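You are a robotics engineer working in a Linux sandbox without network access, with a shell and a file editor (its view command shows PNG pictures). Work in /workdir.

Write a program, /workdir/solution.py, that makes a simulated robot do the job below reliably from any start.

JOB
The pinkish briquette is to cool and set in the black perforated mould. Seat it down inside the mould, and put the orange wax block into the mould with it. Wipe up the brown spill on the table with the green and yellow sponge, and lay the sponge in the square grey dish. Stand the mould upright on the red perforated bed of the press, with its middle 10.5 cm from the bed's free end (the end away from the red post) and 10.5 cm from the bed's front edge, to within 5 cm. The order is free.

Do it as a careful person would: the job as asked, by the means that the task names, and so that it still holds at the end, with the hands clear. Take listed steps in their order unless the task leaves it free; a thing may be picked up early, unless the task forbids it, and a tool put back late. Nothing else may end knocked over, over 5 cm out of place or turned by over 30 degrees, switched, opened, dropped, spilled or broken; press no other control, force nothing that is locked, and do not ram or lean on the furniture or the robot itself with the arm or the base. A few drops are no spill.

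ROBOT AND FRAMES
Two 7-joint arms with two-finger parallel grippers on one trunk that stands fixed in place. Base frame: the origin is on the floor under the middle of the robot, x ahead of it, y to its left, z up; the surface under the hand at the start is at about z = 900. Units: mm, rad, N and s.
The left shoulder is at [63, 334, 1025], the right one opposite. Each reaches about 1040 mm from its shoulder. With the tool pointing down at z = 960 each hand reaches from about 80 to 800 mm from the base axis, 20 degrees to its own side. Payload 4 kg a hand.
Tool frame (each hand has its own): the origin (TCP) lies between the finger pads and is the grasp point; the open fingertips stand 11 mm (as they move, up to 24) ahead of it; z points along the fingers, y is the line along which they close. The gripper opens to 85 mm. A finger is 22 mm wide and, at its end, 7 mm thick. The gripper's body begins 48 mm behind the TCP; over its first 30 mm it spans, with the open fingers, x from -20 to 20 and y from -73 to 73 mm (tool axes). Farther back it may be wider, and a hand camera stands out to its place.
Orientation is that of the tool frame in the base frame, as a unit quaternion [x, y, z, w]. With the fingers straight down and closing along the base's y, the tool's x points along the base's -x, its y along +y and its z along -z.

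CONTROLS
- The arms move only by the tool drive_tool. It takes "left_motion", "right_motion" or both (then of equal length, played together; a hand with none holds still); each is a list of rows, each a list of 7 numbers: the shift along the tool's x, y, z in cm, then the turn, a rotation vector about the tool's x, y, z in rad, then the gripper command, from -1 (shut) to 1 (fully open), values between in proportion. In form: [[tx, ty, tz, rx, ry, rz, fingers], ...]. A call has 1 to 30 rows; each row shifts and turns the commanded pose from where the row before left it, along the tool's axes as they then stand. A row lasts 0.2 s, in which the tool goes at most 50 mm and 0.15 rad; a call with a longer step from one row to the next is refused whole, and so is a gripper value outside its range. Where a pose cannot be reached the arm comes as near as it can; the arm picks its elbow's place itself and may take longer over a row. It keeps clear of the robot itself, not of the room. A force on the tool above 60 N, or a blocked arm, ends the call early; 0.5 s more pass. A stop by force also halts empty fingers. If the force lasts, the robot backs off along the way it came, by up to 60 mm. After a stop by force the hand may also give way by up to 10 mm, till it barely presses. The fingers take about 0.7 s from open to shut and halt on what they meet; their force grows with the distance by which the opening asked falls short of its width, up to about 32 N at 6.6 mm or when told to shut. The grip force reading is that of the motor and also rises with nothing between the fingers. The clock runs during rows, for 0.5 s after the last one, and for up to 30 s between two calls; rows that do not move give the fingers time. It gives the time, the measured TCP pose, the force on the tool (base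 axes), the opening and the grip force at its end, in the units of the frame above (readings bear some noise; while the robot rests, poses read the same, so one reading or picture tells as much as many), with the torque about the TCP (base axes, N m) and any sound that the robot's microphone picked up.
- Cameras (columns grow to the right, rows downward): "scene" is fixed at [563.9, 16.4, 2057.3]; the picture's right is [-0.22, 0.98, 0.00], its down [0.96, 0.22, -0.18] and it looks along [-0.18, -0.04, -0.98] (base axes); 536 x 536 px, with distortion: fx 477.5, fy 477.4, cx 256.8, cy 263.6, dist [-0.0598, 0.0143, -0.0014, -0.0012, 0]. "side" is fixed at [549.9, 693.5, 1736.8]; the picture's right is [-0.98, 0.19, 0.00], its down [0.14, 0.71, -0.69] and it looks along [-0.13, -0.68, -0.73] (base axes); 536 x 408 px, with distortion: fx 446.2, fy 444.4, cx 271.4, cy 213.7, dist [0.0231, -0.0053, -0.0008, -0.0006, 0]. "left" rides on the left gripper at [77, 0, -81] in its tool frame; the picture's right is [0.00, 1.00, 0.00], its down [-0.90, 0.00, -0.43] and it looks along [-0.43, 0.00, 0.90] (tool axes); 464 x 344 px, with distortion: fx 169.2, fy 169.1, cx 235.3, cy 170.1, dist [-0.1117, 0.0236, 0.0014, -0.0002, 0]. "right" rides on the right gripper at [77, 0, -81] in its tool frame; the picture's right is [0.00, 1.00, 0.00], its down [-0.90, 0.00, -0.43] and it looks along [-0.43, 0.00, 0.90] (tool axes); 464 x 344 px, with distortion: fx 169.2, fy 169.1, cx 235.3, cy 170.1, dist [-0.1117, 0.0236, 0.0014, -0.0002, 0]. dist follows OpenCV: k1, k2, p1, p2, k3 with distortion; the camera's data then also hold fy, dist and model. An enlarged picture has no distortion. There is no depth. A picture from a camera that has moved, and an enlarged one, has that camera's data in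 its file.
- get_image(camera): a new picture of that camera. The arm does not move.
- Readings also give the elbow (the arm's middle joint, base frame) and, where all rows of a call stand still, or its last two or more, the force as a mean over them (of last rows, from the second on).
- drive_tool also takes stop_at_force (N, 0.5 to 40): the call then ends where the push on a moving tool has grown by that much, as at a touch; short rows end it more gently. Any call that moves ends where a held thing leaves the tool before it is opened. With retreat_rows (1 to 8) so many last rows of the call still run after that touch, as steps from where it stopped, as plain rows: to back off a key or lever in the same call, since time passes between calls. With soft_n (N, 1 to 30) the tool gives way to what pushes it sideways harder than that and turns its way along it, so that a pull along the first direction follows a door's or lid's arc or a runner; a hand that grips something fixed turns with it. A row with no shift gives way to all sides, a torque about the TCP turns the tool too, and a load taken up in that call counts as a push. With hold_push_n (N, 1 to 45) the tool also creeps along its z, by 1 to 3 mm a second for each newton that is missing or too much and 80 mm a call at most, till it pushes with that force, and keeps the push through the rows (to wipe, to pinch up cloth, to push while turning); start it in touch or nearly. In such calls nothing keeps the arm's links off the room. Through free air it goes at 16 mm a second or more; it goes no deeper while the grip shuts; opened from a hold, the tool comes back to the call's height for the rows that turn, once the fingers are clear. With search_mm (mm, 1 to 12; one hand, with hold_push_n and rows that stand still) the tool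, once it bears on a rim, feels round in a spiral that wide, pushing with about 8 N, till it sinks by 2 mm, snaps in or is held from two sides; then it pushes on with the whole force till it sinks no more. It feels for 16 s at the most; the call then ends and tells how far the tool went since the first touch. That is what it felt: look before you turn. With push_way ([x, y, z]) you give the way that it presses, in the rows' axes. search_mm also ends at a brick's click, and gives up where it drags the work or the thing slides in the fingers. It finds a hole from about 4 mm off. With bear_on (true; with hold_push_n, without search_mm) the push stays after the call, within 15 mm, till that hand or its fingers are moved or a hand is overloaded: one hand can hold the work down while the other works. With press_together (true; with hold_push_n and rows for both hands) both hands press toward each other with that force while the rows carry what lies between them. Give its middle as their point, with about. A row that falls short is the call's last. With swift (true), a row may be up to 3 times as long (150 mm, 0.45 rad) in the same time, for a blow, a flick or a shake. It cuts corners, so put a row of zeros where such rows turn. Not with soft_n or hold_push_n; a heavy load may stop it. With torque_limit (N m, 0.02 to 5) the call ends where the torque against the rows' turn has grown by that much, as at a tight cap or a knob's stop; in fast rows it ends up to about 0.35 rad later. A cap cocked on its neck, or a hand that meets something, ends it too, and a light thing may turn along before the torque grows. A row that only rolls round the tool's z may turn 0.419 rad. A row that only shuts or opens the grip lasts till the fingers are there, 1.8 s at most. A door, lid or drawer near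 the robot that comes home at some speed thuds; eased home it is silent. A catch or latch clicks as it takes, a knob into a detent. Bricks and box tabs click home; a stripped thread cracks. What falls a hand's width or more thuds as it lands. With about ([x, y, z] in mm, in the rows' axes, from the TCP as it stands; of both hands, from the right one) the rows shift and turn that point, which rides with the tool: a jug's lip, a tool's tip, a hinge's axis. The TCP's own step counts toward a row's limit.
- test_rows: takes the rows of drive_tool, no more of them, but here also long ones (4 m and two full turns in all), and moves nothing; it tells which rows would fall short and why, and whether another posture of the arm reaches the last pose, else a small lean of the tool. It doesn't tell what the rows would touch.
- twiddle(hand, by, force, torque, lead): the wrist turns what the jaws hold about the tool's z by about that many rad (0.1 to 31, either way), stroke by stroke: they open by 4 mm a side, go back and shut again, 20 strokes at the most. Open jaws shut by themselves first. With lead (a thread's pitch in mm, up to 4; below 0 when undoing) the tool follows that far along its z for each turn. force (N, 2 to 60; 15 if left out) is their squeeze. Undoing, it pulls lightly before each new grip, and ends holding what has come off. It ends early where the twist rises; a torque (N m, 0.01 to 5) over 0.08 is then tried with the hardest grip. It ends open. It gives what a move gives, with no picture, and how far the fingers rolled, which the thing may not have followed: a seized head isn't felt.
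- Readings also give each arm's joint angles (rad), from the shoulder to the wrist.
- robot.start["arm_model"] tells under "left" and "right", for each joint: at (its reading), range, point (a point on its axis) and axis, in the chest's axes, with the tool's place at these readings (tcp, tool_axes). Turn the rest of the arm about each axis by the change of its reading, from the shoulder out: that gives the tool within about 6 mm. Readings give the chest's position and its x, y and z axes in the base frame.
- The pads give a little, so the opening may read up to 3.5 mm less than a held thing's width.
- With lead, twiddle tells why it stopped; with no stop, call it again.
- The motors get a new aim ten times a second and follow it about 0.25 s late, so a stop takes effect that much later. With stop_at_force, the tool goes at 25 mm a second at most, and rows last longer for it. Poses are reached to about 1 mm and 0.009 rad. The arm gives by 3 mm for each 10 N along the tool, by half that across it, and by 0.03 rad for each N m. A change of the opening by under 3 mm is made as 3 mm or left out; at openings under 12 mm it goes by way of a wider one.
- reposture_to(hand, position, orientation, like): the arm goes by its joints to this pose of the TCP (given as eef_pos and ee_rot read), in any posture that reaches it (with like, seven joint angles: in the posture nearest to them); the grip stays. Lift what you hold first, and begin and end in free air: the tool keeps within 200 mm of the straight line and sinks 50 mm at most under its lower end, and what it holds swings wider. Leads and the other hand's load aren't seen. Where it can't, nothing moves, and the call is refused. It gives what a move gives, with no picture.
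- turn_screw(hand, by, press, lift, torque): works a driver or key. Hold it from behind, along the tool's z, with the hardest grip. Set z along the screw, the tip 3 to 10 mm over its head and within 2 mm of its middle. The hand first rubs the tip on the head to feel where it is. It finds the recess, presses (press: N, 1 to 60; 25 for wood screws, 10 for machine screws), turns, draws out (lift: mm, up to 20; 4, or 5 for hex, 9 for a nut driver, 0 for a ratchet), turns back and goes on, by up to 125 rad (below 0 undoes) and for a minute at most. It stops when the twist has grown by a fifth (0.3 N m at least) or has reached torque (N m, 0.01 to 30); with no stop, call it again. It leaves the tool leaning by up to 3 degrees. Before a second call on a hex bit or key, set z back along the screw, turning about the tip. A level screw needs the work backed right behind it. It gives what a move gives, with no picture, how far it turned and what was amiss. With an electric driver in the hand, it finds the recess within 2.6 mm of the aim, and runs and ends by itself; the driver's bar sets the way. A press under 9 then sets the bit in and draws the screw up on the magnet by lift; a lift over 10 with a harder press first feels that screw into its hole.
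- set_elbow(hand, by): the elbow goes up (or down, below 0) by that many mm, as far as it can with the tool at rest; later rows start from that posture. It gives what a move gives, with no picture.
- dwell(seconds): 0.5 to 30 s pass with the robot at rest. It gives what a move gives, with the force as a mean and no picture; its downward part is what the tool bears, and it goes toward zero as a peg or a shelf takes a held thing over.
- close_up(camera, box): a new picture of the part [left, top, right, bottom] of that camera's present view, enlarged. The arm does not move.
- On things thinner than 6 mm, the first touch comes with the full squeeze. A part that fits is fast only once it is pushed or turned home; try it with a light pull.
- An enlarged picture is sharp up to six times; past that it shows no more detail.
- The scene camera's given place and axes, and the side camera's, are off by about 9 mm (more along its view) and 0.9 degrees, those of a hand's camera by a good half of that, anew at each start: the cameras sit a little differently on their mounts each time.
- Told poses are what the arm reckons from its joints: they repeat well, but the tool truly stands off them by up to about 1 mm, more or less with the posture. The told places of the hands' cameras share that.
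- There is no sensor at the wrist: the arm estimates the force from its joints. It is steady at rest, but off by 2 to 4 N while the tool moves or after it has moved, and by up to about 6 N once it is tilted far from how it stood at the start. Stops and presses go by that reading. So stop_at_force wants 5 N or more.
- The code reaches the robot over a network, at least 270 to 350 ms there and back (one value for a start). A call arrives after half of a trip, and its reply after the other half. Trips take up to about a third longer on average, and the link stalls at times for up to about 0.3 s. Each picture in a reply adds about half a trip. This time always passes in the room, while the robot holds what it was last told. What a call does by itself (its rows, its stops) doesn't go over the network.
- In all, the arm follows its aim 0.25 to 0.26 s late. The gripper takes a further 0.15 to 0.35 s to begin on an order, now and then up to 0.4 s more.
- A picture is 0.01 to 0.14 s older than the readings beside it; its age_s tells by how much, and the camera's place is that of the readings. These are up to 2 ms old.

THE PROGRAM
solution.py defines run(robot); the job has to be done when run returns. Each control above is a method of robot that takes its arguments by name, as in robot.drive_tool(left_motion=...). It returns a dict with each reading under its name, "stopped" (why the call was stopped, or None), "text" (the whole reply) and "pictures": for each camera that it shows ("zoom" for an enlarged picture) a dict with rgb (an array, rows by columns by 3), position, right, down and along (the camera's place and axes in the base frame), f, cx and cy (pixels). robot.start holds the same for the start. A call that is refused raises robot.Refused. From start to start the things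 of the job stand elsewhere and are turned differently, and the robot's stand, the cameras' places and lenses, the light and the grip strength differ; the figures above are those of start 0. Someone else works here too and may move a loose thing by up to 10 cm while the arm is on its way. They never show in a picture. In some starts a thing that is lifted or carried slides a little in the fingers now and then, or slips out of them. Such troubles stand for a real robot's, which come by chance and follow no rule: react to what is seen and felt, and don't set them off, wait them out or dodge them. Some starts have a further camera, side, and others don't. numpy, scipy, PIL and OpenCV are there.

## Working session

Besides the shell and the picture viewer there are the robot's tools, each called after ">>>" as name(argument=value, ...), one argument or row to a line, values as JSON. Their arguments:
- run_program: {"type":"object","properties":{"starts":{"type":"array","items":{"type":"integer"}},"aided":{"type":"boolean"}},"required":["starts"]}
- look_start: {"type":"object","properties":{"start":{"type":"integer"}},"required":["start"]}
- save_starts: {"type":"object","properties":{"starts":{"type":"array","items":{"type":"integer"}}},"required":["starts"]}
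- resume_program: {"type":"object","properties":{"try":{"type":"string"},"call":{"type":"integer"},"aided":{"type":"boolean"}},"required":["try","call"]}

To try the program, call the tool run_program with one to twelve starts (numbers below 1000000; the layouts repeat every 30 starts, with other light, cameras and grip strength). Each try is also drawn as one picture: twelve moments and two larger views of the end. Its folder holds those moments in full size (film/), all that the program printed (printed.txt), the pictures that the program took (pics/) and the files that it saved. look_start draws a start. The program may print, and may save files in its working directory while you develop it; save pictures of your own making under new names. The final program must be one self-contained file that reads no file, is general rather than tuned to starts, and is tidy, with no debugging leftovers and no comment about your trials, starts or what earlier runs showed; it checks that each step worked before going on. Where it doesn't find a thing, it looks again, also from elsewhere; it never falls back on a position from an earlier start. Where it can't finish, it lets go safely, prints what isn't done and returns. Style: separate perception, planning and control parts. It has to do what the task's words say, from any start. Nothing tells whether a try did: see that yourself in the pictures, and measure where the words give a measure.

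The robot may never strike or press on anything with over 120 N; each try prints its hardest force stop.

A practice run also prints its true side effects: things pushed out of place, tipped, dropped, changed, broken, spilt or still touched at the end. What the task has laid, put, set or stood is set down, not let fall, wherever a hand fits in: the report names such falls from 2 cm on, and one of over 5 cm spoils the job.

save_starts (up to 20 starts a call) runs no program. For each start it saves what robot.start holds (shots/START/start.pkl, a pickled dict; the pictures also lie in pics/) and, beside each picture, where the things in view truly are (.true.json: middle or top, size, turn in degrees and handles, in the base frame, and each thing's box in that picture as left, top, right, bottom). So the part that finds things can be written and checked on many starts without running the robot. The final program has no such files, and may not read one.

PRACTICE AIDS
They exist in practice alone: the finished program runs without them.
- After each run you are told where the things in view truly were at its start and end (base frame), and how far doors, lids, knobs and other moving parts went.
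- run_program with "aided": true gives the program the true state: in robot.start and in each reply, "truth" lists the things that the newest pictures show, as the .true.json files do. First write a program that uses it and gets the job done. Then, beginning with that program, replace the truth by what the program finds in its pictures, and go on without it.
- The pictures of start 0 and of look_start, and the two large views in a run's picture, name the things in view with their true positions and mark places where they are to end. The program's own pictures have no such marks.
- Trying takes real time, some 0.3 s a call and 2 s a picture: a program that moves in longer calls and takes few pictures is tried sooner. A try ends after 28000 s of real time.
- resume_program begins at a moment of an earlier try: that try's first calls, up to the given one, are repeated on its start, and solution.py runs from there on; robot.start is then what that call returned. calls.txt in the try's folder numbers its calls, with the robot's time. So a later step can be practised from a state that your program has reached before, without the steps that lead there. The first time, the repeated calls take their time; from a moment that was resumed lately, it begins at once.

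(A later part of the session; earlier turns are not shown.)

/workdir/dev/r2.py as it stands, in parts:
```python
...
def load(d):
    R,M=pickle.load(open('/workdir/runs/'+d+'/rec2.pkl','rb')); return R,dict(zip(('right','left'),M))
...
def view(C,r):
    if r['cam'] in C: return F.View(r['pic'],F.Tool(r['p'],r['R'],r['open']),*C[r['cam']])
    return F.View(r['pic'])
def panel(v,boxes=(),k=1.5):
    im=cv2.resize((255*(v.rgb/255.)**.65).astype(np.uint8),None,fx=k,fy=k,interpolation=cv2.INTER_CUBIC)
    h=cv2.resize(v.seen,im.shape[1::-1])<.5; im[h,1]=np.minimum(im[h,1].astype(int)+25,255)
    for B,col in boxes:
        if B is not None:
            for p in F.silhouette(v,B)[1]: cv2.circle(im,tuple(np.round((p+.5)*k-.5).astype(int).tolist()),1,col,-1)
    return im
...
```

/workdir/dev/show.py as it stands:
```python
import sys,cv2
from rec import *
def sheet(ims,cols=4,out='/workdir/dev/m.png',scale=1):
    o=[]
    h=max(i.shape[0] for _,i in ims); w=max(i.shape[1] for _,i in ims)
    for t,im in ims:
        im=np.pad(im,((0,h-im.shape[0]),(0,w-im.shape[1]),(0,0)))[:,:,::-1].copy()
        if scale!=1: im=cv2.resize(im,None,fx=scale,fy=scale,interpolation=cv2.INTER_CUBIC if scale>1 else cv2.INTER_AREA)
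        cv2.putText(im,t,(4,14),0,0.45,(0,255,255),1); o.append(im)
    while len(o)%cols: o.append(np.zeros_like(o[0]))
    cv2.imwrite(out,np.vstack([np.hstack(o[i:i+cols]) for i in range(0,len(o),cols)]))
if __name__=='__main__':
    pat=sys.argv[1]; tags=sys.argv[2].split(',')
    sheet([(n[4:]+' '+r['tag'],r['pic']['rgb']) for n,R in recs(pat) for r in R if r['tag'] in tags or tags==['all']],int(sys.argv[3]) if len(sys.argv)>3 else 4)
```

>>> run_program(
  starts=[30,31,32,33,34,35],
  aided=true,
)

```text
start 30: the program ran to its end; ended at 389 s after 212 calls; force stops 0; side effects: none; picture: runs/013_start30/film.png
truly, at the start (base frame, mm): wet paper briquette middle [287.0, 326.0, 928.0], turned -7.0 degrees; briquette mould middle [401.0, 49.0, 950.0], turned -94.0 degrees; wax block middle [490.0, 250.0, 911.0], turned -90.0 degrees; sponge middle [273.0, -99.0, 916.0]; clip dish middle [516.0, -374.0, 912.0], turned 11.0 degrees; press loading bed top [680.0, 155.0, 945.0], turned -90.0 degrees; briquette press ram middle [680.0, -95.0, 1092.0], slid to 0.0 (shut -2.0, open 50.0); briquette press lever middle [680.0, 90.0, 1324.0], turned to -0.0 degrees (shut 0.0, open 38.0); rubber glove middle [510.0, 513.0, 1028.0], its own corners [[547.0, 567.0, 973.0], [555.0, 469.0, 973.0], [485.0, 480.0, 952.0], [474.0, 558.0, 975.0]], 35% lying open
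truly, at the end (base frame, mm): wet paper briquette middle [678.0, 172.0, 977.0], turned 90.0 degrees; briquette mould middle [676.0, 193.0, 995.0], turned -90.0 degrees; wax block middle [678.0, 172.0, 1017.0], turned -180.0 degrees; sponge middle [520.0, -375.0, 920.0]; clip dish middle [516.0, -374.0, 912.0], turned 11.0 degrees; press loading bed top [680.0, 155.0, 945.0], turned -90.0 degrees; rubber glove middle [510.0, 513.0, 1028.0], its own corners [[547.0, 567.0, 973.0], [555.0, 469.0, 973.0], [485.0, 480.0, 952.0], [474.0, 558.0, 975.0]], 35% lying open; rubber glove middle [545.0, 642.0, 1026.0], its own corners [[546.0, 695.0, 979.0], [490.0, 617.0, 981.0], [545.0, 589.0, 959.0], [592.0, 654.0, 942.0]], 32% lying open; pulp wad middle [615.0, 550.0, 952.0], turned -54.0 degrees; wax marker middle [562.0, -624.0, 913.0], turned -158.0 degrees; pulp wad middle [645.0, 455.0, 952.0], turned -83.0 degrees
truly, parts that move: briquette press ram slides from -2 (shut) to 50 (open) mm: 0 at the start, 0 to 0 on the way, 0 at the end; briquette press lever turns from 0 (shut) to 38 (open) degrees: -0 at the start, -0 to -0 on the way, -0 at the end; wipes tub lid turns from 0 (shut) to 120 (open) degrees: -0 at the start, -0 to -0 on the way, -0 at the end

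start 31: the program ran to its end; ended at 853 s after 499 calls; force stops 0; side effects: none; picture: runs/013_start31/film.png
truly, at the start (base frame, mm): wet paper briquette middle [421.0, 430.0, 928.0], turned 171.0 degrees; briquette mould middle [488.0, 91.0, 950.0], turned -77.0 degrees; wax block middle [590.0, 300.0, 911.0], turned -90.0 degrees; sponge middle [452.0, -264.0, 916.0]; clip dish middle [437.0, -408.0, 912.0], turned 85.0 degrees; press loading bed top [780.0, 205.0, 945.0], turned -90.0 degrees; briquette press ram middle [780.0, -45.0, 1092.0], slid to 0.0 (shut -2.0, open 50.0)
truly, at the end (base frame, mm): wet paper briquette middle [777.0, 223.0, 977.0], turned 90.0 degrees; briquette mould middle [774.0, 245.0, 995.0], turned -90.0 degrees; wax block middle [774.0, 224.0, 1017.0], turned 180.0 degrees; sponge middle [456.0, -263.0, 916.0]; clip dish middle [437.0, -408.0, 912.0], turned 85.0 degrees; press loading bed top [780.0, 205.0, 945.0], turned -90.0 degrees; rubber glove middle [610.0, 563.0, 1028.0], its own corners [[647.0, 617.0, 973.0], [655.0, 519.0, 973.0], [585.0, 530.0, 952.0], [574.0, 608.0, 975.0]], 35% lying open
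truly, parts that move: briquette press ram slides from -2 (shut) to 50 (open) mm: 0 at the start, 0 to 0 on the way, 0 at the end; briquette press lever turns from 0 (shut) to 38 (open) degrees: -0 at the start, -0 to -0 on the way, -0 at the end
Setback in 'wipe the spill': the dish is not where the hand came down
Setback in 'lay the sponge in the dish': the dish is not where the hand came down
Setback in 'lay the sponge in the dish': the dish is not where the hand came down
Setback in 'lay the sponge in the dish': the dish is not where the hand came down
Setback in 'lay the sponge in the dish': the dish is not where the hand came down
Setback in 'lay the sponge in the dish': the dish is not where the hand came down
Not done: the spill wiped up and the sponge in the dish.

start 32: the program ran to its end; ended at 410 s after 241 calls; force stops 0; side effects: none; picture: runs/013_start32/film.png
truly, at the start (base frame, mm): wet paper briquette middle [399.0, 298.0, 928.0], turned -34.0 degrees; briquette mould middle [392.0, 73.0, 950.0], turned -1.0 degrees; wax block middle [590.0, 250.0, 911.0], turned -90.0 degrees; sponge middle [565.0, -248.0, 916.0]; clip dish middle [489.0, -498.0, 912.0], turned -120.0 degrees; press loading bed top [780.0, 155.0, 945.0], turned -90.0 degrees; briquette press lever middle [780.0, 90.0, 1324.0], turned to -0.0 degrees (shut 0.0, open 38.0); briquette press ram middle [780.0, -95.0, 1092.0], slid to 0.0 (shut -2.0, open 50.0)
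truly, at the end (base frame, mm): wet paper briquette middle [775.0, 176.0, 977.0], turned -90.0 degrees; briquette mould middle [776.0, 153.0, 995.0], turned 90.0 degrees; wax block middle [776.0, 173.0, 1017.0], turned 179.0 degrees; sponge middle [497.0, -500.0, 920.0]; clip dish middle [489.0, -498.0, 912.0], turned -120.0 degrees; press loading bed top [780.0, 155.0, 945.0], turned -90.0 degrees; rubber glove middle [610.0, 513.0, 1028.0], its own corners [[647.0, 567.0, 973.0], [655.0, 469.0, 973.0], [585.0, 480.0, 952.0], [574.0, 558.0, 975.0]], 35% lying open; rubber glove middle [645.0, 642.0, 1026.0], its own corners [[646.0, 695.0, 979.0], [590.0, 617.0, 981.0], [645.0, 589.0, 959.0], [692.0, 654.0, 942.0]], 32% lying open
truly, parts that move: briquette press lever turns from 0 (shut) to 38 (open) degrees: -0 at the start, -0 to -0 on the way, -0 at the end; briquette press ram slides from -2 (shut) to 50 (open) mm: 0 at the start, 0 to 0 on the way, 0 at the end; wipes tub lid turns from 0 (shut) to 120 (open) degrees: -0 at the start, -0 to -0 on the way, -0 at the end
Setback in 'stand the mould': stopped in row 3 (left hand): the held thing left the tool; the commanded pose i

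start 33: the program ran to its end; ended at 618 s after 339 calls; force stops 0; side effects: none; picture: runs/013_start33/film.png
truly, at the start (base frame, mm): wet paper briquette middle [328.0, 379.0, 928.0], turned 5.0 degrees; briquette mould middle [428.0, 127.0, 950.0], turned -89.0 degrees; wax block middle [540.0, 250.0, 911.0], turned -90.0 degrees; sponge middle [512.0, -272.0, 916.0]; clip dish middle [519.0, -458.0, 912.0], turned 69.0 degrees; press loading bed top [730.0, 155.0, 945.0], turned -90.0 degrees; briquette press ram middle [730.0, -95.0, 1092.0], slid to 0.0 (shut -2.0, open 50.0); briquette press lever middle [730.0, 90.0, 1324.0], turned to -0.0 degrees (shut 0.0, open 38.0); rubber glove middle [560.0, 513.0, 1028.0], its own corners [[597.0, 567.0, 973.0], [605.0, 469.0, 973.0], [535.0, 480.0, 952.0], [524.0, 558.0, 975.0]], 35% lying open
truly, at the end (base frame, mm): wet paper briquette middle [729.0, 175.0, 977.0], turned 89.0 degrees; briquette mould middle [728.0, 195.0, 995.0], turned -91.0 degrees; wax block middle [724.0, 178.0, 1017.0], turned 175.0 degrees; sponge middle [520.0, -462.0, 920.0]; clip dish middle [519.0, -458.0, 912.0], turned 69.0 degrees; rubber glove middle [560.0, 513.0, 1028.0], its own corners [[597.0, 567.0, 973.0], [605.0, 469.0, 973.0], [535.0, 480.0, 952.0], [524.0, 558.0, 975.0]], 35% lying open; rubber glove middle [595.0, 642.0, 1026.0], its own corners [[596.0, 695.0, 979.0], [540.0, 617.0, 981.0], [595.0, 589.0, 959.0], [642.0, 654.0, 942.0]], 32% lying open
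truly, parts that move: briquette press ram slides from -2 (shut) to 50 (open) mm: 0 at the start, 0 to 0 on the way, 0 at the end; briquette press lever turns from 0 (shut) to 38 (open) degrees: -0 at the start, -0 to -0 on the way, -0 at the end; wipes tub lid turns from 0 (shut) to 120 (open) degrees: -0 at the start, -0 to -0 on the way, -0 at the end
Setback in 'insert the briquette': the mould is not where it stood
Setback in 'add the wax': the mould is not to be seen

start 34: the program ran to its end; ended at 390 s after 210 calls; force stops 0; side effects: none; picture: runs/013_start34/film.png
truly, at the start (base frame, mm): wet paper briquette middle [367.0, 249.0, 928.0], turned 165.0 degrees; briquette mould middle [455.0, 27.0, 950.0], turned 97.0 degrees; wax block middle [540.0, 200.0, 911.0], turned -90.0 degrees; sponge middle [381.0, -336.0, 916.0]; clip dish middle [712.0, -401.0, 912.0], turned 31.0 degrees; press loading bed top [730.0, 105.0, 945.0], turned -90.0 degrees; briquette press lever middle [730.0, 40.0, 1324.0], turned to -0.0 degrees (shut 0.0, open 38.0); briquette press ram middle [730.0, -145.0, 1092.0], slid to 0.0 (shut -2.0, open 50.0)
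truly, at the end (base frame, mm): wet paper briquette middle [729.0, 121.0, 977.0], turned 90.0 degrees; briquette mould middle [727.0, 102.0, 995.0], turned 90.0 degrees; wax block middle [728.0, 122.0, 1017.0], turned 180.0 degrees; sponge middle [716.0, -401.0, 920.0]; clip dish middle [712.0, -401.0, 912.0], turned 31.0 degrees; press loading bed top [730.0, 105.0, 945.0], turned -90.0 degrees; rubber glove middle [560.0, 463.0, 1028.0], its own corners [[597.0, 517.0, 973.0], [605.0, 419.0, 973.0], [535.0, 430.0, 952.0], [524.0, 508.0, 975.0]], 35% lying open; rubber glove middle [595.0, 592.0, 1026.0], its own corners [[596.0, 645.0, 979.0], [540.0, 567.0, 981.0], [595.0, 539.0, 959.0], [642.0, 604.0, 942.0]], 32% lying open
truly, parts that move: briquette press lever turns from 0 (shut) to 38 (open) degrees: -0 at the start, -0 to -0 on the way, -0 at the end; briquette press ram slides from -2 (shut) to 50 (open) mm: 0 at the start, 0 to 0 on the way, 0 at the end; wipes tub lid turns from 0 (shut) to 120 (open) degrees: -0 at the start, -0 to -0 on the way, -0 at the end

start 35: the program ran to its end; ended at 1051 s after 593 calls; force stops 0; side effects: none; picture: runs/013_start35/film.png
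truly, at the start (base frame, mm): wet paper briquette middle [440.0, 320.0, 928.0], turned 0.0 degrees; briquette mould middle [388.0, 63.0, 950.0], turned 167.0 degrees; wax block middle [540.0, 250.0, 911.0], turned -90.0 degrees; sponge middle [389.0, -372.0, 916.0]; clip dish middle [656.0, -423.0, 912.0], turned 6.0 degrees; press loading bed top [730.0, 155.0, 945.0], turned -90.0 degrees; briquette press ram middle [730.0, -95.0, 1092.0], slid to 0.0 (shut -2.0, open 50.0); briquette press lever middle [730.0, 90.0, 1324.0], turned to -0.0 degrees (shut 0.0, open 38.0); rubber glove middle [560.0, 513.0, 1028.0], its own corners [[597.0, 567.0, 973.0], [605.0, 469.0, 973.0], [535.0, 480.0, 952.0], [524.0, 558.0, 975.0]], 35% lying open
truly, at the end (base frame, mm): wet paper briquette middle [438.0, 321.0, 928.0], turned 3.0 degrees; briquette mould middle [726.0, 155.0, 995.0], turned 90.0 degrees; wax block middle [540.0, 250.0, 911.0], turned -90.0 degrees; sponge middle [657.0, -421.0, 920.0]; clip dish middle [656.0, -423.0, 912.0], turned 6.0 degrees; press loading bed top [730.0, 155.0, 945.0], turned -90.0 degrees; rubber glove middle [560.0, 513.0, 1028.0], its own corners [[597.0, 567.0, 973.0], [605.0, 469.0, 973.0], [535.0, 480.0, 952.0], [524.0, 558.0, 975.0]], 35% lying open; rubber glove middle [595.0, 642.0, 1026.0], its own corners [[596.0, 695.0, 979.0], [539.0, 617.0, 981.0], [595.0, 589.0, 959.0], [642.0, 654.0, 942.0]], 32% lying open
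truly, parts that move: briquette press ram slides from -2 (shut) to 50 (open) mm: 0 at the start, 0 to 0 on the way, 0 at the end; briquette press lever turns from 0 (shut) to 38 (open) degrees: -0 at the start, -0 to -0 on the way, -0 at the end; wipes tub lid turns from 0 (shut) to 120 (open) degrees: -0 at the start, -0 to -0 on the way, -0 at the end
Setback in 'insert the briquette': the mould is not where it stood
Setback in 'insert the briquette': the mould is not where it stood
Setback in 'insert the briquette': the mould is not where it stood
Setback in 'insert the briquette': the mould is not where it stood
Setback in 'insert the briquette': the mould is not where it stood
Setback in 'wipe the spill': the dish is not where the hand came down
Setback in 'lay the sponge in the dish': the dish is not where the hand came down
Setback in 'insert the briquette': the mould is not where it stood
Setback in 'insert the briquette': the mould is not where it stood
Setback in 'insert the briquette': the mould is not where it stood
Setback in 'insert the briquette': the mould is not where it stood
Setback in 'insert the briquette': the mould is not where it stood
Not done: the mould on the press with the briquette and the wax in it.
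```

```bash
cd /workdir; for s in 31 33 35; do echo == $s; grep -E 'SURVEY|mount' runs/013_start$s/log.txt; grep -B6 -E '< lies_still.*False' runs/013_start$s/log.txt | grep -E 'picture|refine|False' | cut -c1-170 | head -16; done; grep -B25 'not to be seen' runs/013_start33/log.txt | grep -vE '^   #.*rows' | cut -c1-170; grep -n -E 'add_the_wax|examine mould|picture' runs/013_start33/log.txt | sed -n 20,50p | cut -c1-150
```

```text
== 31
mount [ 6.3 -3.6 -6.9  0.4 -0.3 -0.3]
mount [-0.8 -3.2 -3.8  0.  -0.3 -0.3]
SURVEY bed press bed [777.2  88.7 922.5] yaw 90.1 ERR [2.2 4.3 0. ] 0.1 tilt None goal [775.6 225.2 945. ] tub 5012
SURVEY mould [493.3  71.8 950. ] yaw 13.1 ERR [0.9 0.1 0. ] 0.1 tilt 0
SURVEY briquette [420.3 428.9 928.5] yaw 81.1 ERR [ 1.2 -0.5  0.5] 0.1 tilt 0
SURVEY wax block [590.4 300.3 911. ] yaw 90.9 ERR [-0.3  0.4  0. ] 0.9 tilt 0
SURVEY sponge [ 454.  -264.2  916.5] yaw 1.2 ERR [-2.   0.2  0.5] -0.1 tilt None
SURVEY dish [ 440.8 -408.   912.5] yaw 85.1 ERR [ 0.3 -3.8  0.5] 0.1 tilt 0
   #183 picture right rec 34
      refine dish [ 441.2 -404.1  912.5] yaw -4.9 ERR [ 4.2 -3.9  0.5] 0.1 tilt 0 score 1.84 from [ 441.1 -411.1  912.5]
< lies_still dish False
   #191 picture right rec 36
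      refine dish [ 441.  -404.1  912.5] yaw -4.9 ERR [ 4.2 -3.7  0.5] 0.1 tilt 0 score 1.84 from [ 441.4 -411.1  912.5]
< lies_still dish False
   #199 picture right rec 38
      refine dish [ 440.6 -404.2  912.5] yaw -5.0 ERR [ 4.1 -3.3  0.5] 0.0 tilt 0 score 1.88 from [ 441.3 -411.2  912.5]
< lies_still dish False
   #239 picture right rec 45
      refine dish [ 441.3 -404.2  912.5] yaw -4.9 ERR [ 4.2 -3.9  0.5] 0.1 tilt 0 score 1.84 from [ 441.6 -411.1  912.5]
< lies_still dish False
   #247 picture right rec 47
      refine dish [ 440.7 -410.6  912.5] yaw -5.5 ERR [-2.3 -3.9  0.5] -0.5 tilt 0 score 1.68 from [ 441.9 -404.   912.5]
< lies_still dish False
   #255 picture right rec 49
== 33
mount [-0.   3.4 -1.7  0.4  0.1 -0. ]
mount [-1.9  5.2 -6.8 -0.1  0.1 -0.1]
SURVEY bed press bed [727.8  37.8 922.5] yaw 89.8 ERR [1.3 3.7 0. ] -0.2 tilt None goal [726.9 174.3 945. ] tub 5963
SURVEY mould [429.  106.9 950. ] yaw 1.2 ERR [ 0.7 -0.1  0. ] 0.2 tilt 0
SURVEY briquette [327.6 379.5 928.5] yaw 94.5 ERR [0.5 0.4 0.5] -0.5 tilt 0
SURVEY wax block [540.5 250.2 911. ] yaw 90.5 ERR [-0.2  0.5  0. ] 0.5 tilt 0
SURVEY sponge [ 513.4 -271.1  916.5] yaw 67.0 ERR [-1.4  0.9  0.5] 1.3 tilt None
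SURVEY dish [ 521.  -456.9  912.5] yaw 69.2 ERR [ 1.8 -1.5  0.5] 0.2 tilt 0
   #79 picture left rec 18
      refine mould [643.2 171.2 995. ] yaw 1.8 ERR [-83.8  -2.8   0. ] 1.8 tilt 0 score 0.00 from [727.2 173.9 995. ]
< lies_still mould False
   #244 picture left rec 48
      refine mould [734.5 168.3 995. ] yaw 4.9 ERR [ 7.  -6.6  0. ] 5.9 tilt 0 score 0.00 from [728.1 174.  995. ]
< lies_still mould False
== 35
mount [-1.  -0.5  3.   0.2 -0.2 -0.2]
mount [-12.9   0.5   8.   -0.2  -0.1  -0.2]
SURVEY bed press bed [726.3  38.3 922.5] yaw 90.0 ERR [1.8 5.2 0. ] -0.0 tilt None goal [724.8 174.8 945. ] tub 4707
SURVEY mould [367.3  68.7 950. ] yaw -102.9 ERR [-1.  -1.4  0. ] 0.1 tilt 0
SURVEY briquette [438.2 321.  928.5] yaw 90.3 ERR [1.  1.8 0.5] 0.3 tilt 0
SURVEY wax block [540.1 250.8 911. ] yaw 88.1 ERR [-0.8  0.1  0. ] -1.9 tilt 0
SURVEY sponge [ 389.3 -373.6  916.5] yaw 57.1 ERR [1.2 1.1 0.5] 0.8 tilt None
SURVEY dish [ 657.9 -421.7  912.5] yaw 6.1 ERR [2.1 1.1 0.5] 0.1 tilt 0
   #79 picture left rec 18
      refine mould [757.8 175.2 995. ] yaw 179.8 ERR [-31.8  -0.2   0. ] -0.2 tilt 0 score 1.59 from [724.2 174.9 995. ]
< lies_still mould False
   #114 picture left rec 23
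      refine mould [761.9 175.3 995. ] yaw 179.7 ERR [-35.9  -0.3   0. ] -0.3 tilt 0 score 1.56 from [724.5 175.  995. ]
< lies_still mould False
   #149 picture left rec 28
      refine mould [773.2 175.3 995. ] yaw 179.4 ERR [-47.2  -0.3   0. ] -0.6 tilt 0 score 1.62 from [724.7 174.9 995. ]
< lies_still mould False
   #184 picture left rec 33
      refine mould [768.4 175.3 995. ] yaw 179.8 ERR [-42.4  -0.3   0. ] -0.2 tilt 0 score 1.65 from [724.3 175.  995. ]
< lies_still mould False
   #219 picture left rec 38
      refine mould [765.6 175.4 995. ] yaw 179.8 ERR [-39.6  -0.4   0. ] -0.2 tilt 0 score 1.55 from [724.6 174.9 995. ]
< lies_still mould False
   #272 picture right rec 44
   #184 picture right rec 38
   #187 picture right rec 39
   #191 picture right rec 40
   #195 picture right rec 41
   #198 picture right rec 42
      refine mould [916.9 -26.7 950. ] yaw 18.7 ERR [ 192.7 -198.4  -45. ] 19.7 tilt 0 score 0.00 from [884. -38. 950.]
      refine mould [850.9 -49.4 950. ] yaw 10.4 ERR [ 127.2 -222.2  -45. ] 11.4 tilt 0 score 0.00 from [836. -54. 950.]
      refine mould [789.4 270.1 950. ] yaw -171.3 ERR [ 60.   96.2 -45. ] -170.3 tilt 0 score 0.00 from [776. 294. 950.]
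      refine mould [678.8  96.  995. ] yaw 25.9 ERR [-47.5 -79.9   0. ] 26.9 tilt 0 score 0.00 from [676. 102. 995.]
      refine mould [721.9 214.7 995. ] yaw -101.4 ERR [-6.5 39.6  0. ] -100.4 tilt 0 score 0.00 from [684. 154. 995.]
      refine mould [724.5  96.8 995. ] yaw 13.0 ERR [ -1.8 -78.3   0. ] 14.0 tilt 0 score 0.00 from [724. 106. 995.]
PRINT Setback in 'add the wax': the mould is not to be seen
122:   #60 picture left rec 15
134:   #65 picture left rec 16
145:   #69 picture left rec 17
160:   #79 picture left rec 18
179:> examine mould
184:   #93 picture left rec 19
192:< examine mould mould [727.  174.1 995. ] yaw -0.3 ERR [0.  0.1 0. ] -0.3 tilt 0
195:   #95 picture left rec 20
207:   #100 picture left rec 21
218:   #104 picture left rec 22
233:   #114 picture left rec 23
245:> examine mould
249:   #123 picture left rec 24
257:< examine mould mould [728.4 173.8 995. ] yaw -0.6 ERR [ 0.8 -1.2  0. ] 0.4 tilt 0
260:   #125 picture left rec 25
271:> examine mould
274:   #133 picture left rec 26
282:< examine mould mould [728.1 173.9 995. ] yaw -0.7 ERR [ 0.5 -1.1  0. ] 0.3 tilt 0
285:   #135 picture left rec 27
286:< inspect_press  add_the_wax
287:> add_the_wax 
297:   #141 picture left rec 28
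309:   #146 picture left rec 29
320:> examine mould
327:   #157 picture left rec 30
334:   #161 picture scene rec 31
335:   #162 picture side rec 32
341:   #165 picture left rec 33
344:   #168 picture left rec 34
348:   #172 picture left rec 35
352:   #176 picture left rec 36
```

```bash
cd /workdir; grep -B14 -A40 'PRINT' runs/013_start32/log.txt | cut -c1-250
```

```text
   #53 t=90 l rows 2 {'stop_at_force': 12.0} p [ 496.8   39.7 1046. ] h -90 F [-1.9, -0.7, 2.1] open 25.2 0.1 q [ 2.7 -0.6  1.9  1.5  0.2  1.   0.9] 
> lies_still mould
   #54 t=91 l rows 2  p [ 496.7   39.6 1046.3] h -90 F [-1.9, -0.8, 2.1] open 25.2 0.1 q [ 2.7 -0.6  1.9  1.5  0.2  1.   0.9] 
   #55 picture left rec 16
      refine mould [450.5  37.2 950. ] yaw 90.0 ERR [ 1.2 -0.5  0. ] -0.0 tilt 0 score 1.82 from [450.4  37.3 950. ]
< lies_still mould True
< hover mould mould [450.4  37.3 950. ] yaw 90.4 ERR [ 1.3 -0.4  0. ] 0.4 tilt 0
> lower 
   #56 t=93 l rows 1  p [ 496.5   38.  1045.1] h -90 F [-1.0, -0.1, 1.9] open 25.2 0.1 q [ 2.7 -0.6  2.   1.5  0.2  1.   0.9] 
   #57 t=97 l rows 16 {'stop_at_force': 8} p [496.   38.7 982.2] h -90 F [0.4, -0.1, 0.4] open 25.2 0.0 q [ 2.7 -0.7  2.   1.7  0.2  0.9  0.9] 
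   #58 t=99 l rows 2  p [496.2  38.7 982.5] h -90 F [0.5, -0.1, 0.3] open 4.0 40.0 q [ 2.7 -0.7  2.   1.7  0.2  0.9  0.9] 
   #59 t=100 l rows 2  p [ 496.8   39.  1007.1] h -90 F [-0.4, 1.1, -10.3] open 4.0 39.4 q [ 2.7 -0.7  2.   1.6  0.2  0.9  0.9] 
> set_down 
   #60 t=102 l rows 3  p [ 497.1   38.8 1066.1] h -89 F [-0.5, 0.1, -0.7] open 0.0 33.6 q [ 2.7 -0.6  1.9  1.5  0.2  1.1  0.9] STOP stopped in row 3 (left hand): the held thing left the tool; the commanded pose is now the measured o
PRINT Setback in 'stand the mould': stopped in row 3 (left hand): the held thing left the tool; the commanded pose is now the measured one
> recover 
   #61 t=103 l rows 2  p [ 497.1   38.9 1066. ] h -90 F [-0.5, 0.4, -0.8] open 19.9 0.1 q [ 2.7 -0.6  1.9  1.5  0.2  1.1  0.9] 
   #62 t=104 l rows 1  p [ 497.    38.9 1080. ] h -89 F [-1.0, 0.3, -1.7] open 19.9 0.0 q [ 2.7 -0.6  1.9  1.5  0.2  1.1  0.9] 
   #63 t=106 l rows 2  p [ 497.2   38.9 1080.3] h -90 F [-0.7, 0.4, -1.6] open 85.2 0.1 q [ 2.7 -0.6  1.9  1.5  0.2  1.1  0.9] 
> inspect_press 
< inspect_press  stand_the_mould
> stand_the_mould 
> take mould
> hover mould
> find mould
> examine mould
   #64 t=108 l rows 1  p [ 496.5   38.7 1110.4] h -90 F [0.4, 0.7, -1.3] open 85.2 0.1 q [ 2.7 -0.6  1.9  1.4  0.1  1.2  0.9] 
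   #65 t=109 l rows 2  p [ 451.1   62.2 1109.7] h -89 F [0.0, 0.7, -0.4] open 85.2 0.0 q [ 2.6 -0.5  1.9  1.5  0.1  1.2  0.9] 
   #66 t=110 l rows 2  p [ 451.3   62.2 1109.7] h -90 F [0.3, 1.0, -0.5] open 85.2 0.1 q [ 2.6 -0.5  1.9  1.5  0.1  1.2  0.9] 
   #67 picture left rec 17
      refine mould [459.2  32.  950. ] yaw 93.3 ERR [ 0.9 -0.3  0. ] 0.3 tilt 0 score 1.86 from [456.9  31.2 950. ]
      refine mould [459.2  32.  950. ] yaw 93.3 ERR [ 0.9 -0.2  0. ] 0.3 tilt 0 score 1.86 from [459.9 -16.8 950. ]
      refine mould [459.2  32.  950. ] yaw 93.3 ERR [ 0.9 -0.2  0. ] 0.3 tilt 0 score 1.85 from [453.9  79.2 950. ]
      refine mould [459.2  32.  950. ] yaw 93.3 ERR [ 0.9 -0.3  0. ] 0.3 tilt 0 score 1.86 from [450.9  37.2 950. ]
< examine mould mould [459.2  32.  950. ] yaw 93.3 ERR [ 0.9 -0.2  0. ] 0.3 tilt 0
< find mould mould [459.2  32.  950. ] yaw 93.3 ERR [ 0.9 -0.2  0. ] 0.3 tilt 0
   #68 t=113 l rows 2  p [ 451.3   62.1 1109.8] h -90 F [0.3, 1.0, -0.4] open 25.2 0.1 q [ 2.6 -0.5  1.9  1.5  0.1  1.2  0.9] 
   #69 t=114 l rows 2  p [ 505.5   36.4 1109.7] h -87 F [-1.2, 0.3, 0.1] open 25.2 0.0 q [ 2.7 -0.6  1.9  1.4  0.1  1.2  0.9] 
   #70 t=117 l rows 2 {'stop_at_force': 12.0} p [ 504.6   35.2 1045.2] h -87 F [0.5, 0.6, 0.9] open 25.2 0.0 q [ 2.7 -0.6  2.   1.5  0.2  1.   0.9] 
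> lies_still mould
   #71 t=119 l rows 2  p [ 504.8   35.4 1045.6] h -87 F [0.4, 0.5, 0.9] open 25.2 0.0 q [ 2.7 -0.6  2.   1.5  0.2  1.   0.9] 
   #72 picture left rec 18
      refine mould [459.3  32.5 950. ] yaw 93.2 ERR [ 1.5 -0.4  0. ] 0.2 tilt 0 score 1.86 from [459.2  32.  950. ]
< lies_still mould True
< hover mould mould [459.2  32.  950. ] yaw 93.3 ERR [ 0.9 -0.2  0. ] 0.3 tilt 0
> lower 
   #73 t=120 l rows 1  p [ 505.    35.4 1045.7] h -87 F [0.8, 0.2, 0.2] open 25.2 0.0 q [ 2.7 -0.6  2.   1.5  0.2  1.   0.9] 
   #74 t=124 l rows 16 {'stop_at_force': 8} p [505.4  35.8 982.1] h -87 F [0.4, 0.7, 0.5] open 25.2 0.0 q [ 2.7 -0.7  2.   1.7  0.2  0.8  0.9] 
   #75 t=126 l rows 2  p [505.1  35.7 982.5] h -87 F [-0.4, 0.9, 0.2] open 4.0 39.7 q [ 2.7 -0.7  2.   1.7  0.2  0.8  0.9] 
   #76 t=127 l rows 2  p [ 505.5   36.1 1008.1] h -87 F [-1.0, 1.3, -9.5] open 4.0 39.9 q [ 2.7 -0.7  2.   1.6  0.2  0.9  0.9] 
> set_down 
   #77 t=128 l rows 3  p [ 505.4   36.1 1065.1] h -87 F [0.0, 0.2, -9.1] open 4.0 40.1 q [ 2.7 -0.6  2.   1.5  0.2  1.1  0.9] 
   #78 t=132 l rows 12  p [ 505.2  219.9 1064.6] h -0 F [-0.1, 1.4, -8.4] open 4.0 39.7 q [ 2.5 -0.   2.2  1.9  0.3  0.7 -0.5] 
   #79 t=136 l rows 13  p [ 773.3  219.8 1066.4] h 0 F [-0.2, 0.6, -10.0] open 4.0 39.9 q [ 3.  -0.7  2.4  1.   0.7  1.  -0.5] 
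   #80 t=136 l rows 1  p [ 773.4  218.7 1061.7] h 0 F [-0.6, 0.6, -9.0] open 4.0 40.2 q [ 3.  -0.7  2.4  1.   0.7  1.1 -0.5] 
```

```bash
cd /workdir/dev; cat > t17.py <<'EOF'
from r2 import *
ims=[]
for d,i in (('013_start31',33),('013_start31',34),('013_start33',18),('013_start35',18),('013_start33',30),('013_start33',48)):
    R,C=load(d); v=view(C,R[i]); ims.append(('%s %d %s'%(d,i,R[i]['tag']),panel(v,k=1.25)))
sheet(ims,3)
ims=[]
EOF
python3 t17.py; cd ..; sed -n 318,334p runs/013_start33/log.txt | cut -c1-170; grep -A22 'rec 33$' runs/013_start31/log.txt | cut -c1-170
```

```text
> hover mould
> find mould
> examine mould
   #151 t=284 l rows 2  p [540.7 241.2 986.9] h 91 F [0.6, -1.0, -0.3] open 34.8 44.1 q [ 0.6  0.6  0.3  1.3  0.3  1.4 -2. ] 
   #152 t=286 l rows 4  p [458.9 242.  988. ] h 91 F [1.0, 0.0, 0.8] open 34.8 43.6 q [ 0.7  0.5  0.3  1.6  0.3  1.4 -2.2] 
   #153 t=289 l rows 13  p [458.4 174.8 987.5] h -0 F [-0.4, 0.5, -0.5] open 34.8 43.6 q [ 0.5  0.1  0.   2.   0.4  0.6 -0.8] 
   #154 t=292 l rows 6  p [ 458.   175.5 1109.9] h -1 F [0.3, 0.4, -0.4] open 34.8 44.3 q [ 0.5  0.  -0.   1.7  0.2  1.  -0.6] 
   #155 t=295 l rows 12  p [ 703.9  173.4 1110.1] h -1 F [-1.0, 0.8, 0.0] open 34.8 43.4 q [ 0.3  0.5  0.   1.   0.1  1.2 -0.3] 
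   #156 t=296 l rows 2  p [ 703.6  172.8 1110.1] h -1 F [-1.0, 1.0, -0.8] open 34.8 43.3 q [ 0.3  0.6  0.   1.   0.1  1.2 -0.3] 
   #157 picture left rec 30
      refine mould [733.5 169.  995. ] yaw 4.4 ERR [ 6.  -5.9  0. ] 5.4 tilt 0 score 0.00 from [725.1 170.9 995. ]
      refine mould [771.2 245.6 995. ] yaw 93.6 ERR [42.3 71.4  0. ] 94.6 tilt 0 score 0.00 from [776.1 218.9 995. ]
      refine mould [710.1 196.3 995. ] yaw -20.1 ERR [-17.9  21.    0. ] -19.1 tilt 0 score 0.00 from [728.1 173.9 995. ]
   #158 t=300 l rows 12  p [ 458.   173.2 1110.6] h -1 F [0.0, 0.8, -1.5] open 34.8 43.9 q [ 0.5 -0.  -0.   1.7  0.2  1.  -0.6] 
   #159 t=304 l rows 15  p [ 280.4  450.3 1109.5] h 270 F [1.2, 1.2, -0.3] open 34.8 44.2 q [ 0.6 -0.3  0.8  1.8  0.2  1.5  1.8] 
   #160 t=306 l rows 5  p [ 279.4  449.2 1200.3] h -90 F [1.5, 0.5, 0.1] open 34.8 43.6 q [ 0.6 -0.3  0.8  1.5  0.2  1.8  1.8] 
   #161 picture scene rec 31
   #179 picture right rec 33
      refine dish [ 441.1 -411.1  912.5] yaw -4.9 ERR [-2.8 -4.4  0.5] 0.1 tilt 0 score 1.66 from [ 443.8 -408.   912.5]
      refine dish [ 430.9 -410.1  912.5] yaw 84.5 ERR [-2.7  5.9  0.5] -0.5 tilt 0 score 1.30 from [ 377.8 -399.   912.5]
      refine dish [ 481.8 -414.5  912.5] yaw -4.6 ERR [ -2.5 -45.2   0.5] 0.4 tilt 0 score 0.00 from [ 509.8 -411.   912.5]
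      refine dish [ 441.1 -411.2  912.5] yaw 85.1 ERR [-2.8 -4.4  0.5] 0.1 tilt 0 score 1.66 from [ 440.8 -408.   912.5]
< examine dish dish [ 441.1 -411.1  912.5] yaw -4.9 ERR [-2.8 -4.4  0.5] 0.1 tilt 0
< find dish dish [ 441.1 -411.1  912.5] yaw -4.9 ERR [-2.8 -4.4  0.5] 0.1 tilt 0
   #180 t=321 r rows 5  p [ 440.1 -411.1 1024. ] h -5 F [-1.3, -1.3, -1.3] open 45.2 5.0 q [ 1.7 -0.4  1.6  1.9  0.5  1.1 -0.3] 
   #181 t=324 r rows 2 {'stop_at_force': 12.0} p [ 437.9 -410.7  980.4] h -5 F [-1.3, -1.1, 0.3] open 45.2 5.8 q [ 1.7 -0.4  1.7  2.   0.5  0.9 -0.4] 
> lies_still dish
   #182 t=325 r rows 2  p [ 437.8 -410.8  980.6] h -5 F [-1.2, -1.2, 0.2] open 45.2 5.6 q [ 1.7 -0.4  1.7  2.   0.5  0.9 -0.4] 
   #183 picture right rec 34
      refine dish [ 441.2 -404.1  912.5] yaw -4.9 ERR [ 4.2 -3.9  0.5] 0.1 tilt 0 score 1.84 from [ 441.1 -411.1  912.5]
< lies_still dish False
> find dish
> examine dish
   #184 t=327 r rows 3  p [ 437.7 -410.7 1024.8] h -5 F [-0.7, -2.2, -1.3] open 45.2 5.6 q [ 1.6 -0.4  1.5  1.9  0.5  1.1 -0.3] 
   #185 t=329 r rows 5  p [ 331.5 -401.6 1025.2] h -5 F [-1.3, 0.0, 0.5] open 45.2 5.1 q [ 1.1 -0.5  0.9  2.1  0.5  1.1 -0.4] 
   #186 t=330 r rows 2  p [ 332.  -401.5 1025.6] h -5 F [-1.1, 0.0, 0.6] open 45.2 5.8 q [ 1.1 -0.5  0.9  2.1  0.5  1.1 -0.4] 
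   #187 picture right rec 35
      refine dish [ 441.4 -411.1  912.5] yaw -4.9 ERR [-2.7 -4.7  0.5] 0.1 tilt 0 score 1.66 from [ 444.1 -408.1  912.5]
      refine dish [ 431.2 -410.1  912.5] yaw 84.4 ERR [-2.6  5.6  0.5] -0.6 tilt 0 score 1.30 from [ 378.1 -399.1  912.5]
      refine dish [ 446.2 -340.6  912.5] yaw -3.0 ERR [68.  -3.3  0.5] 2.0 tilt 0 score 0.00 from [ 444.1 -342.1  912.5]
```

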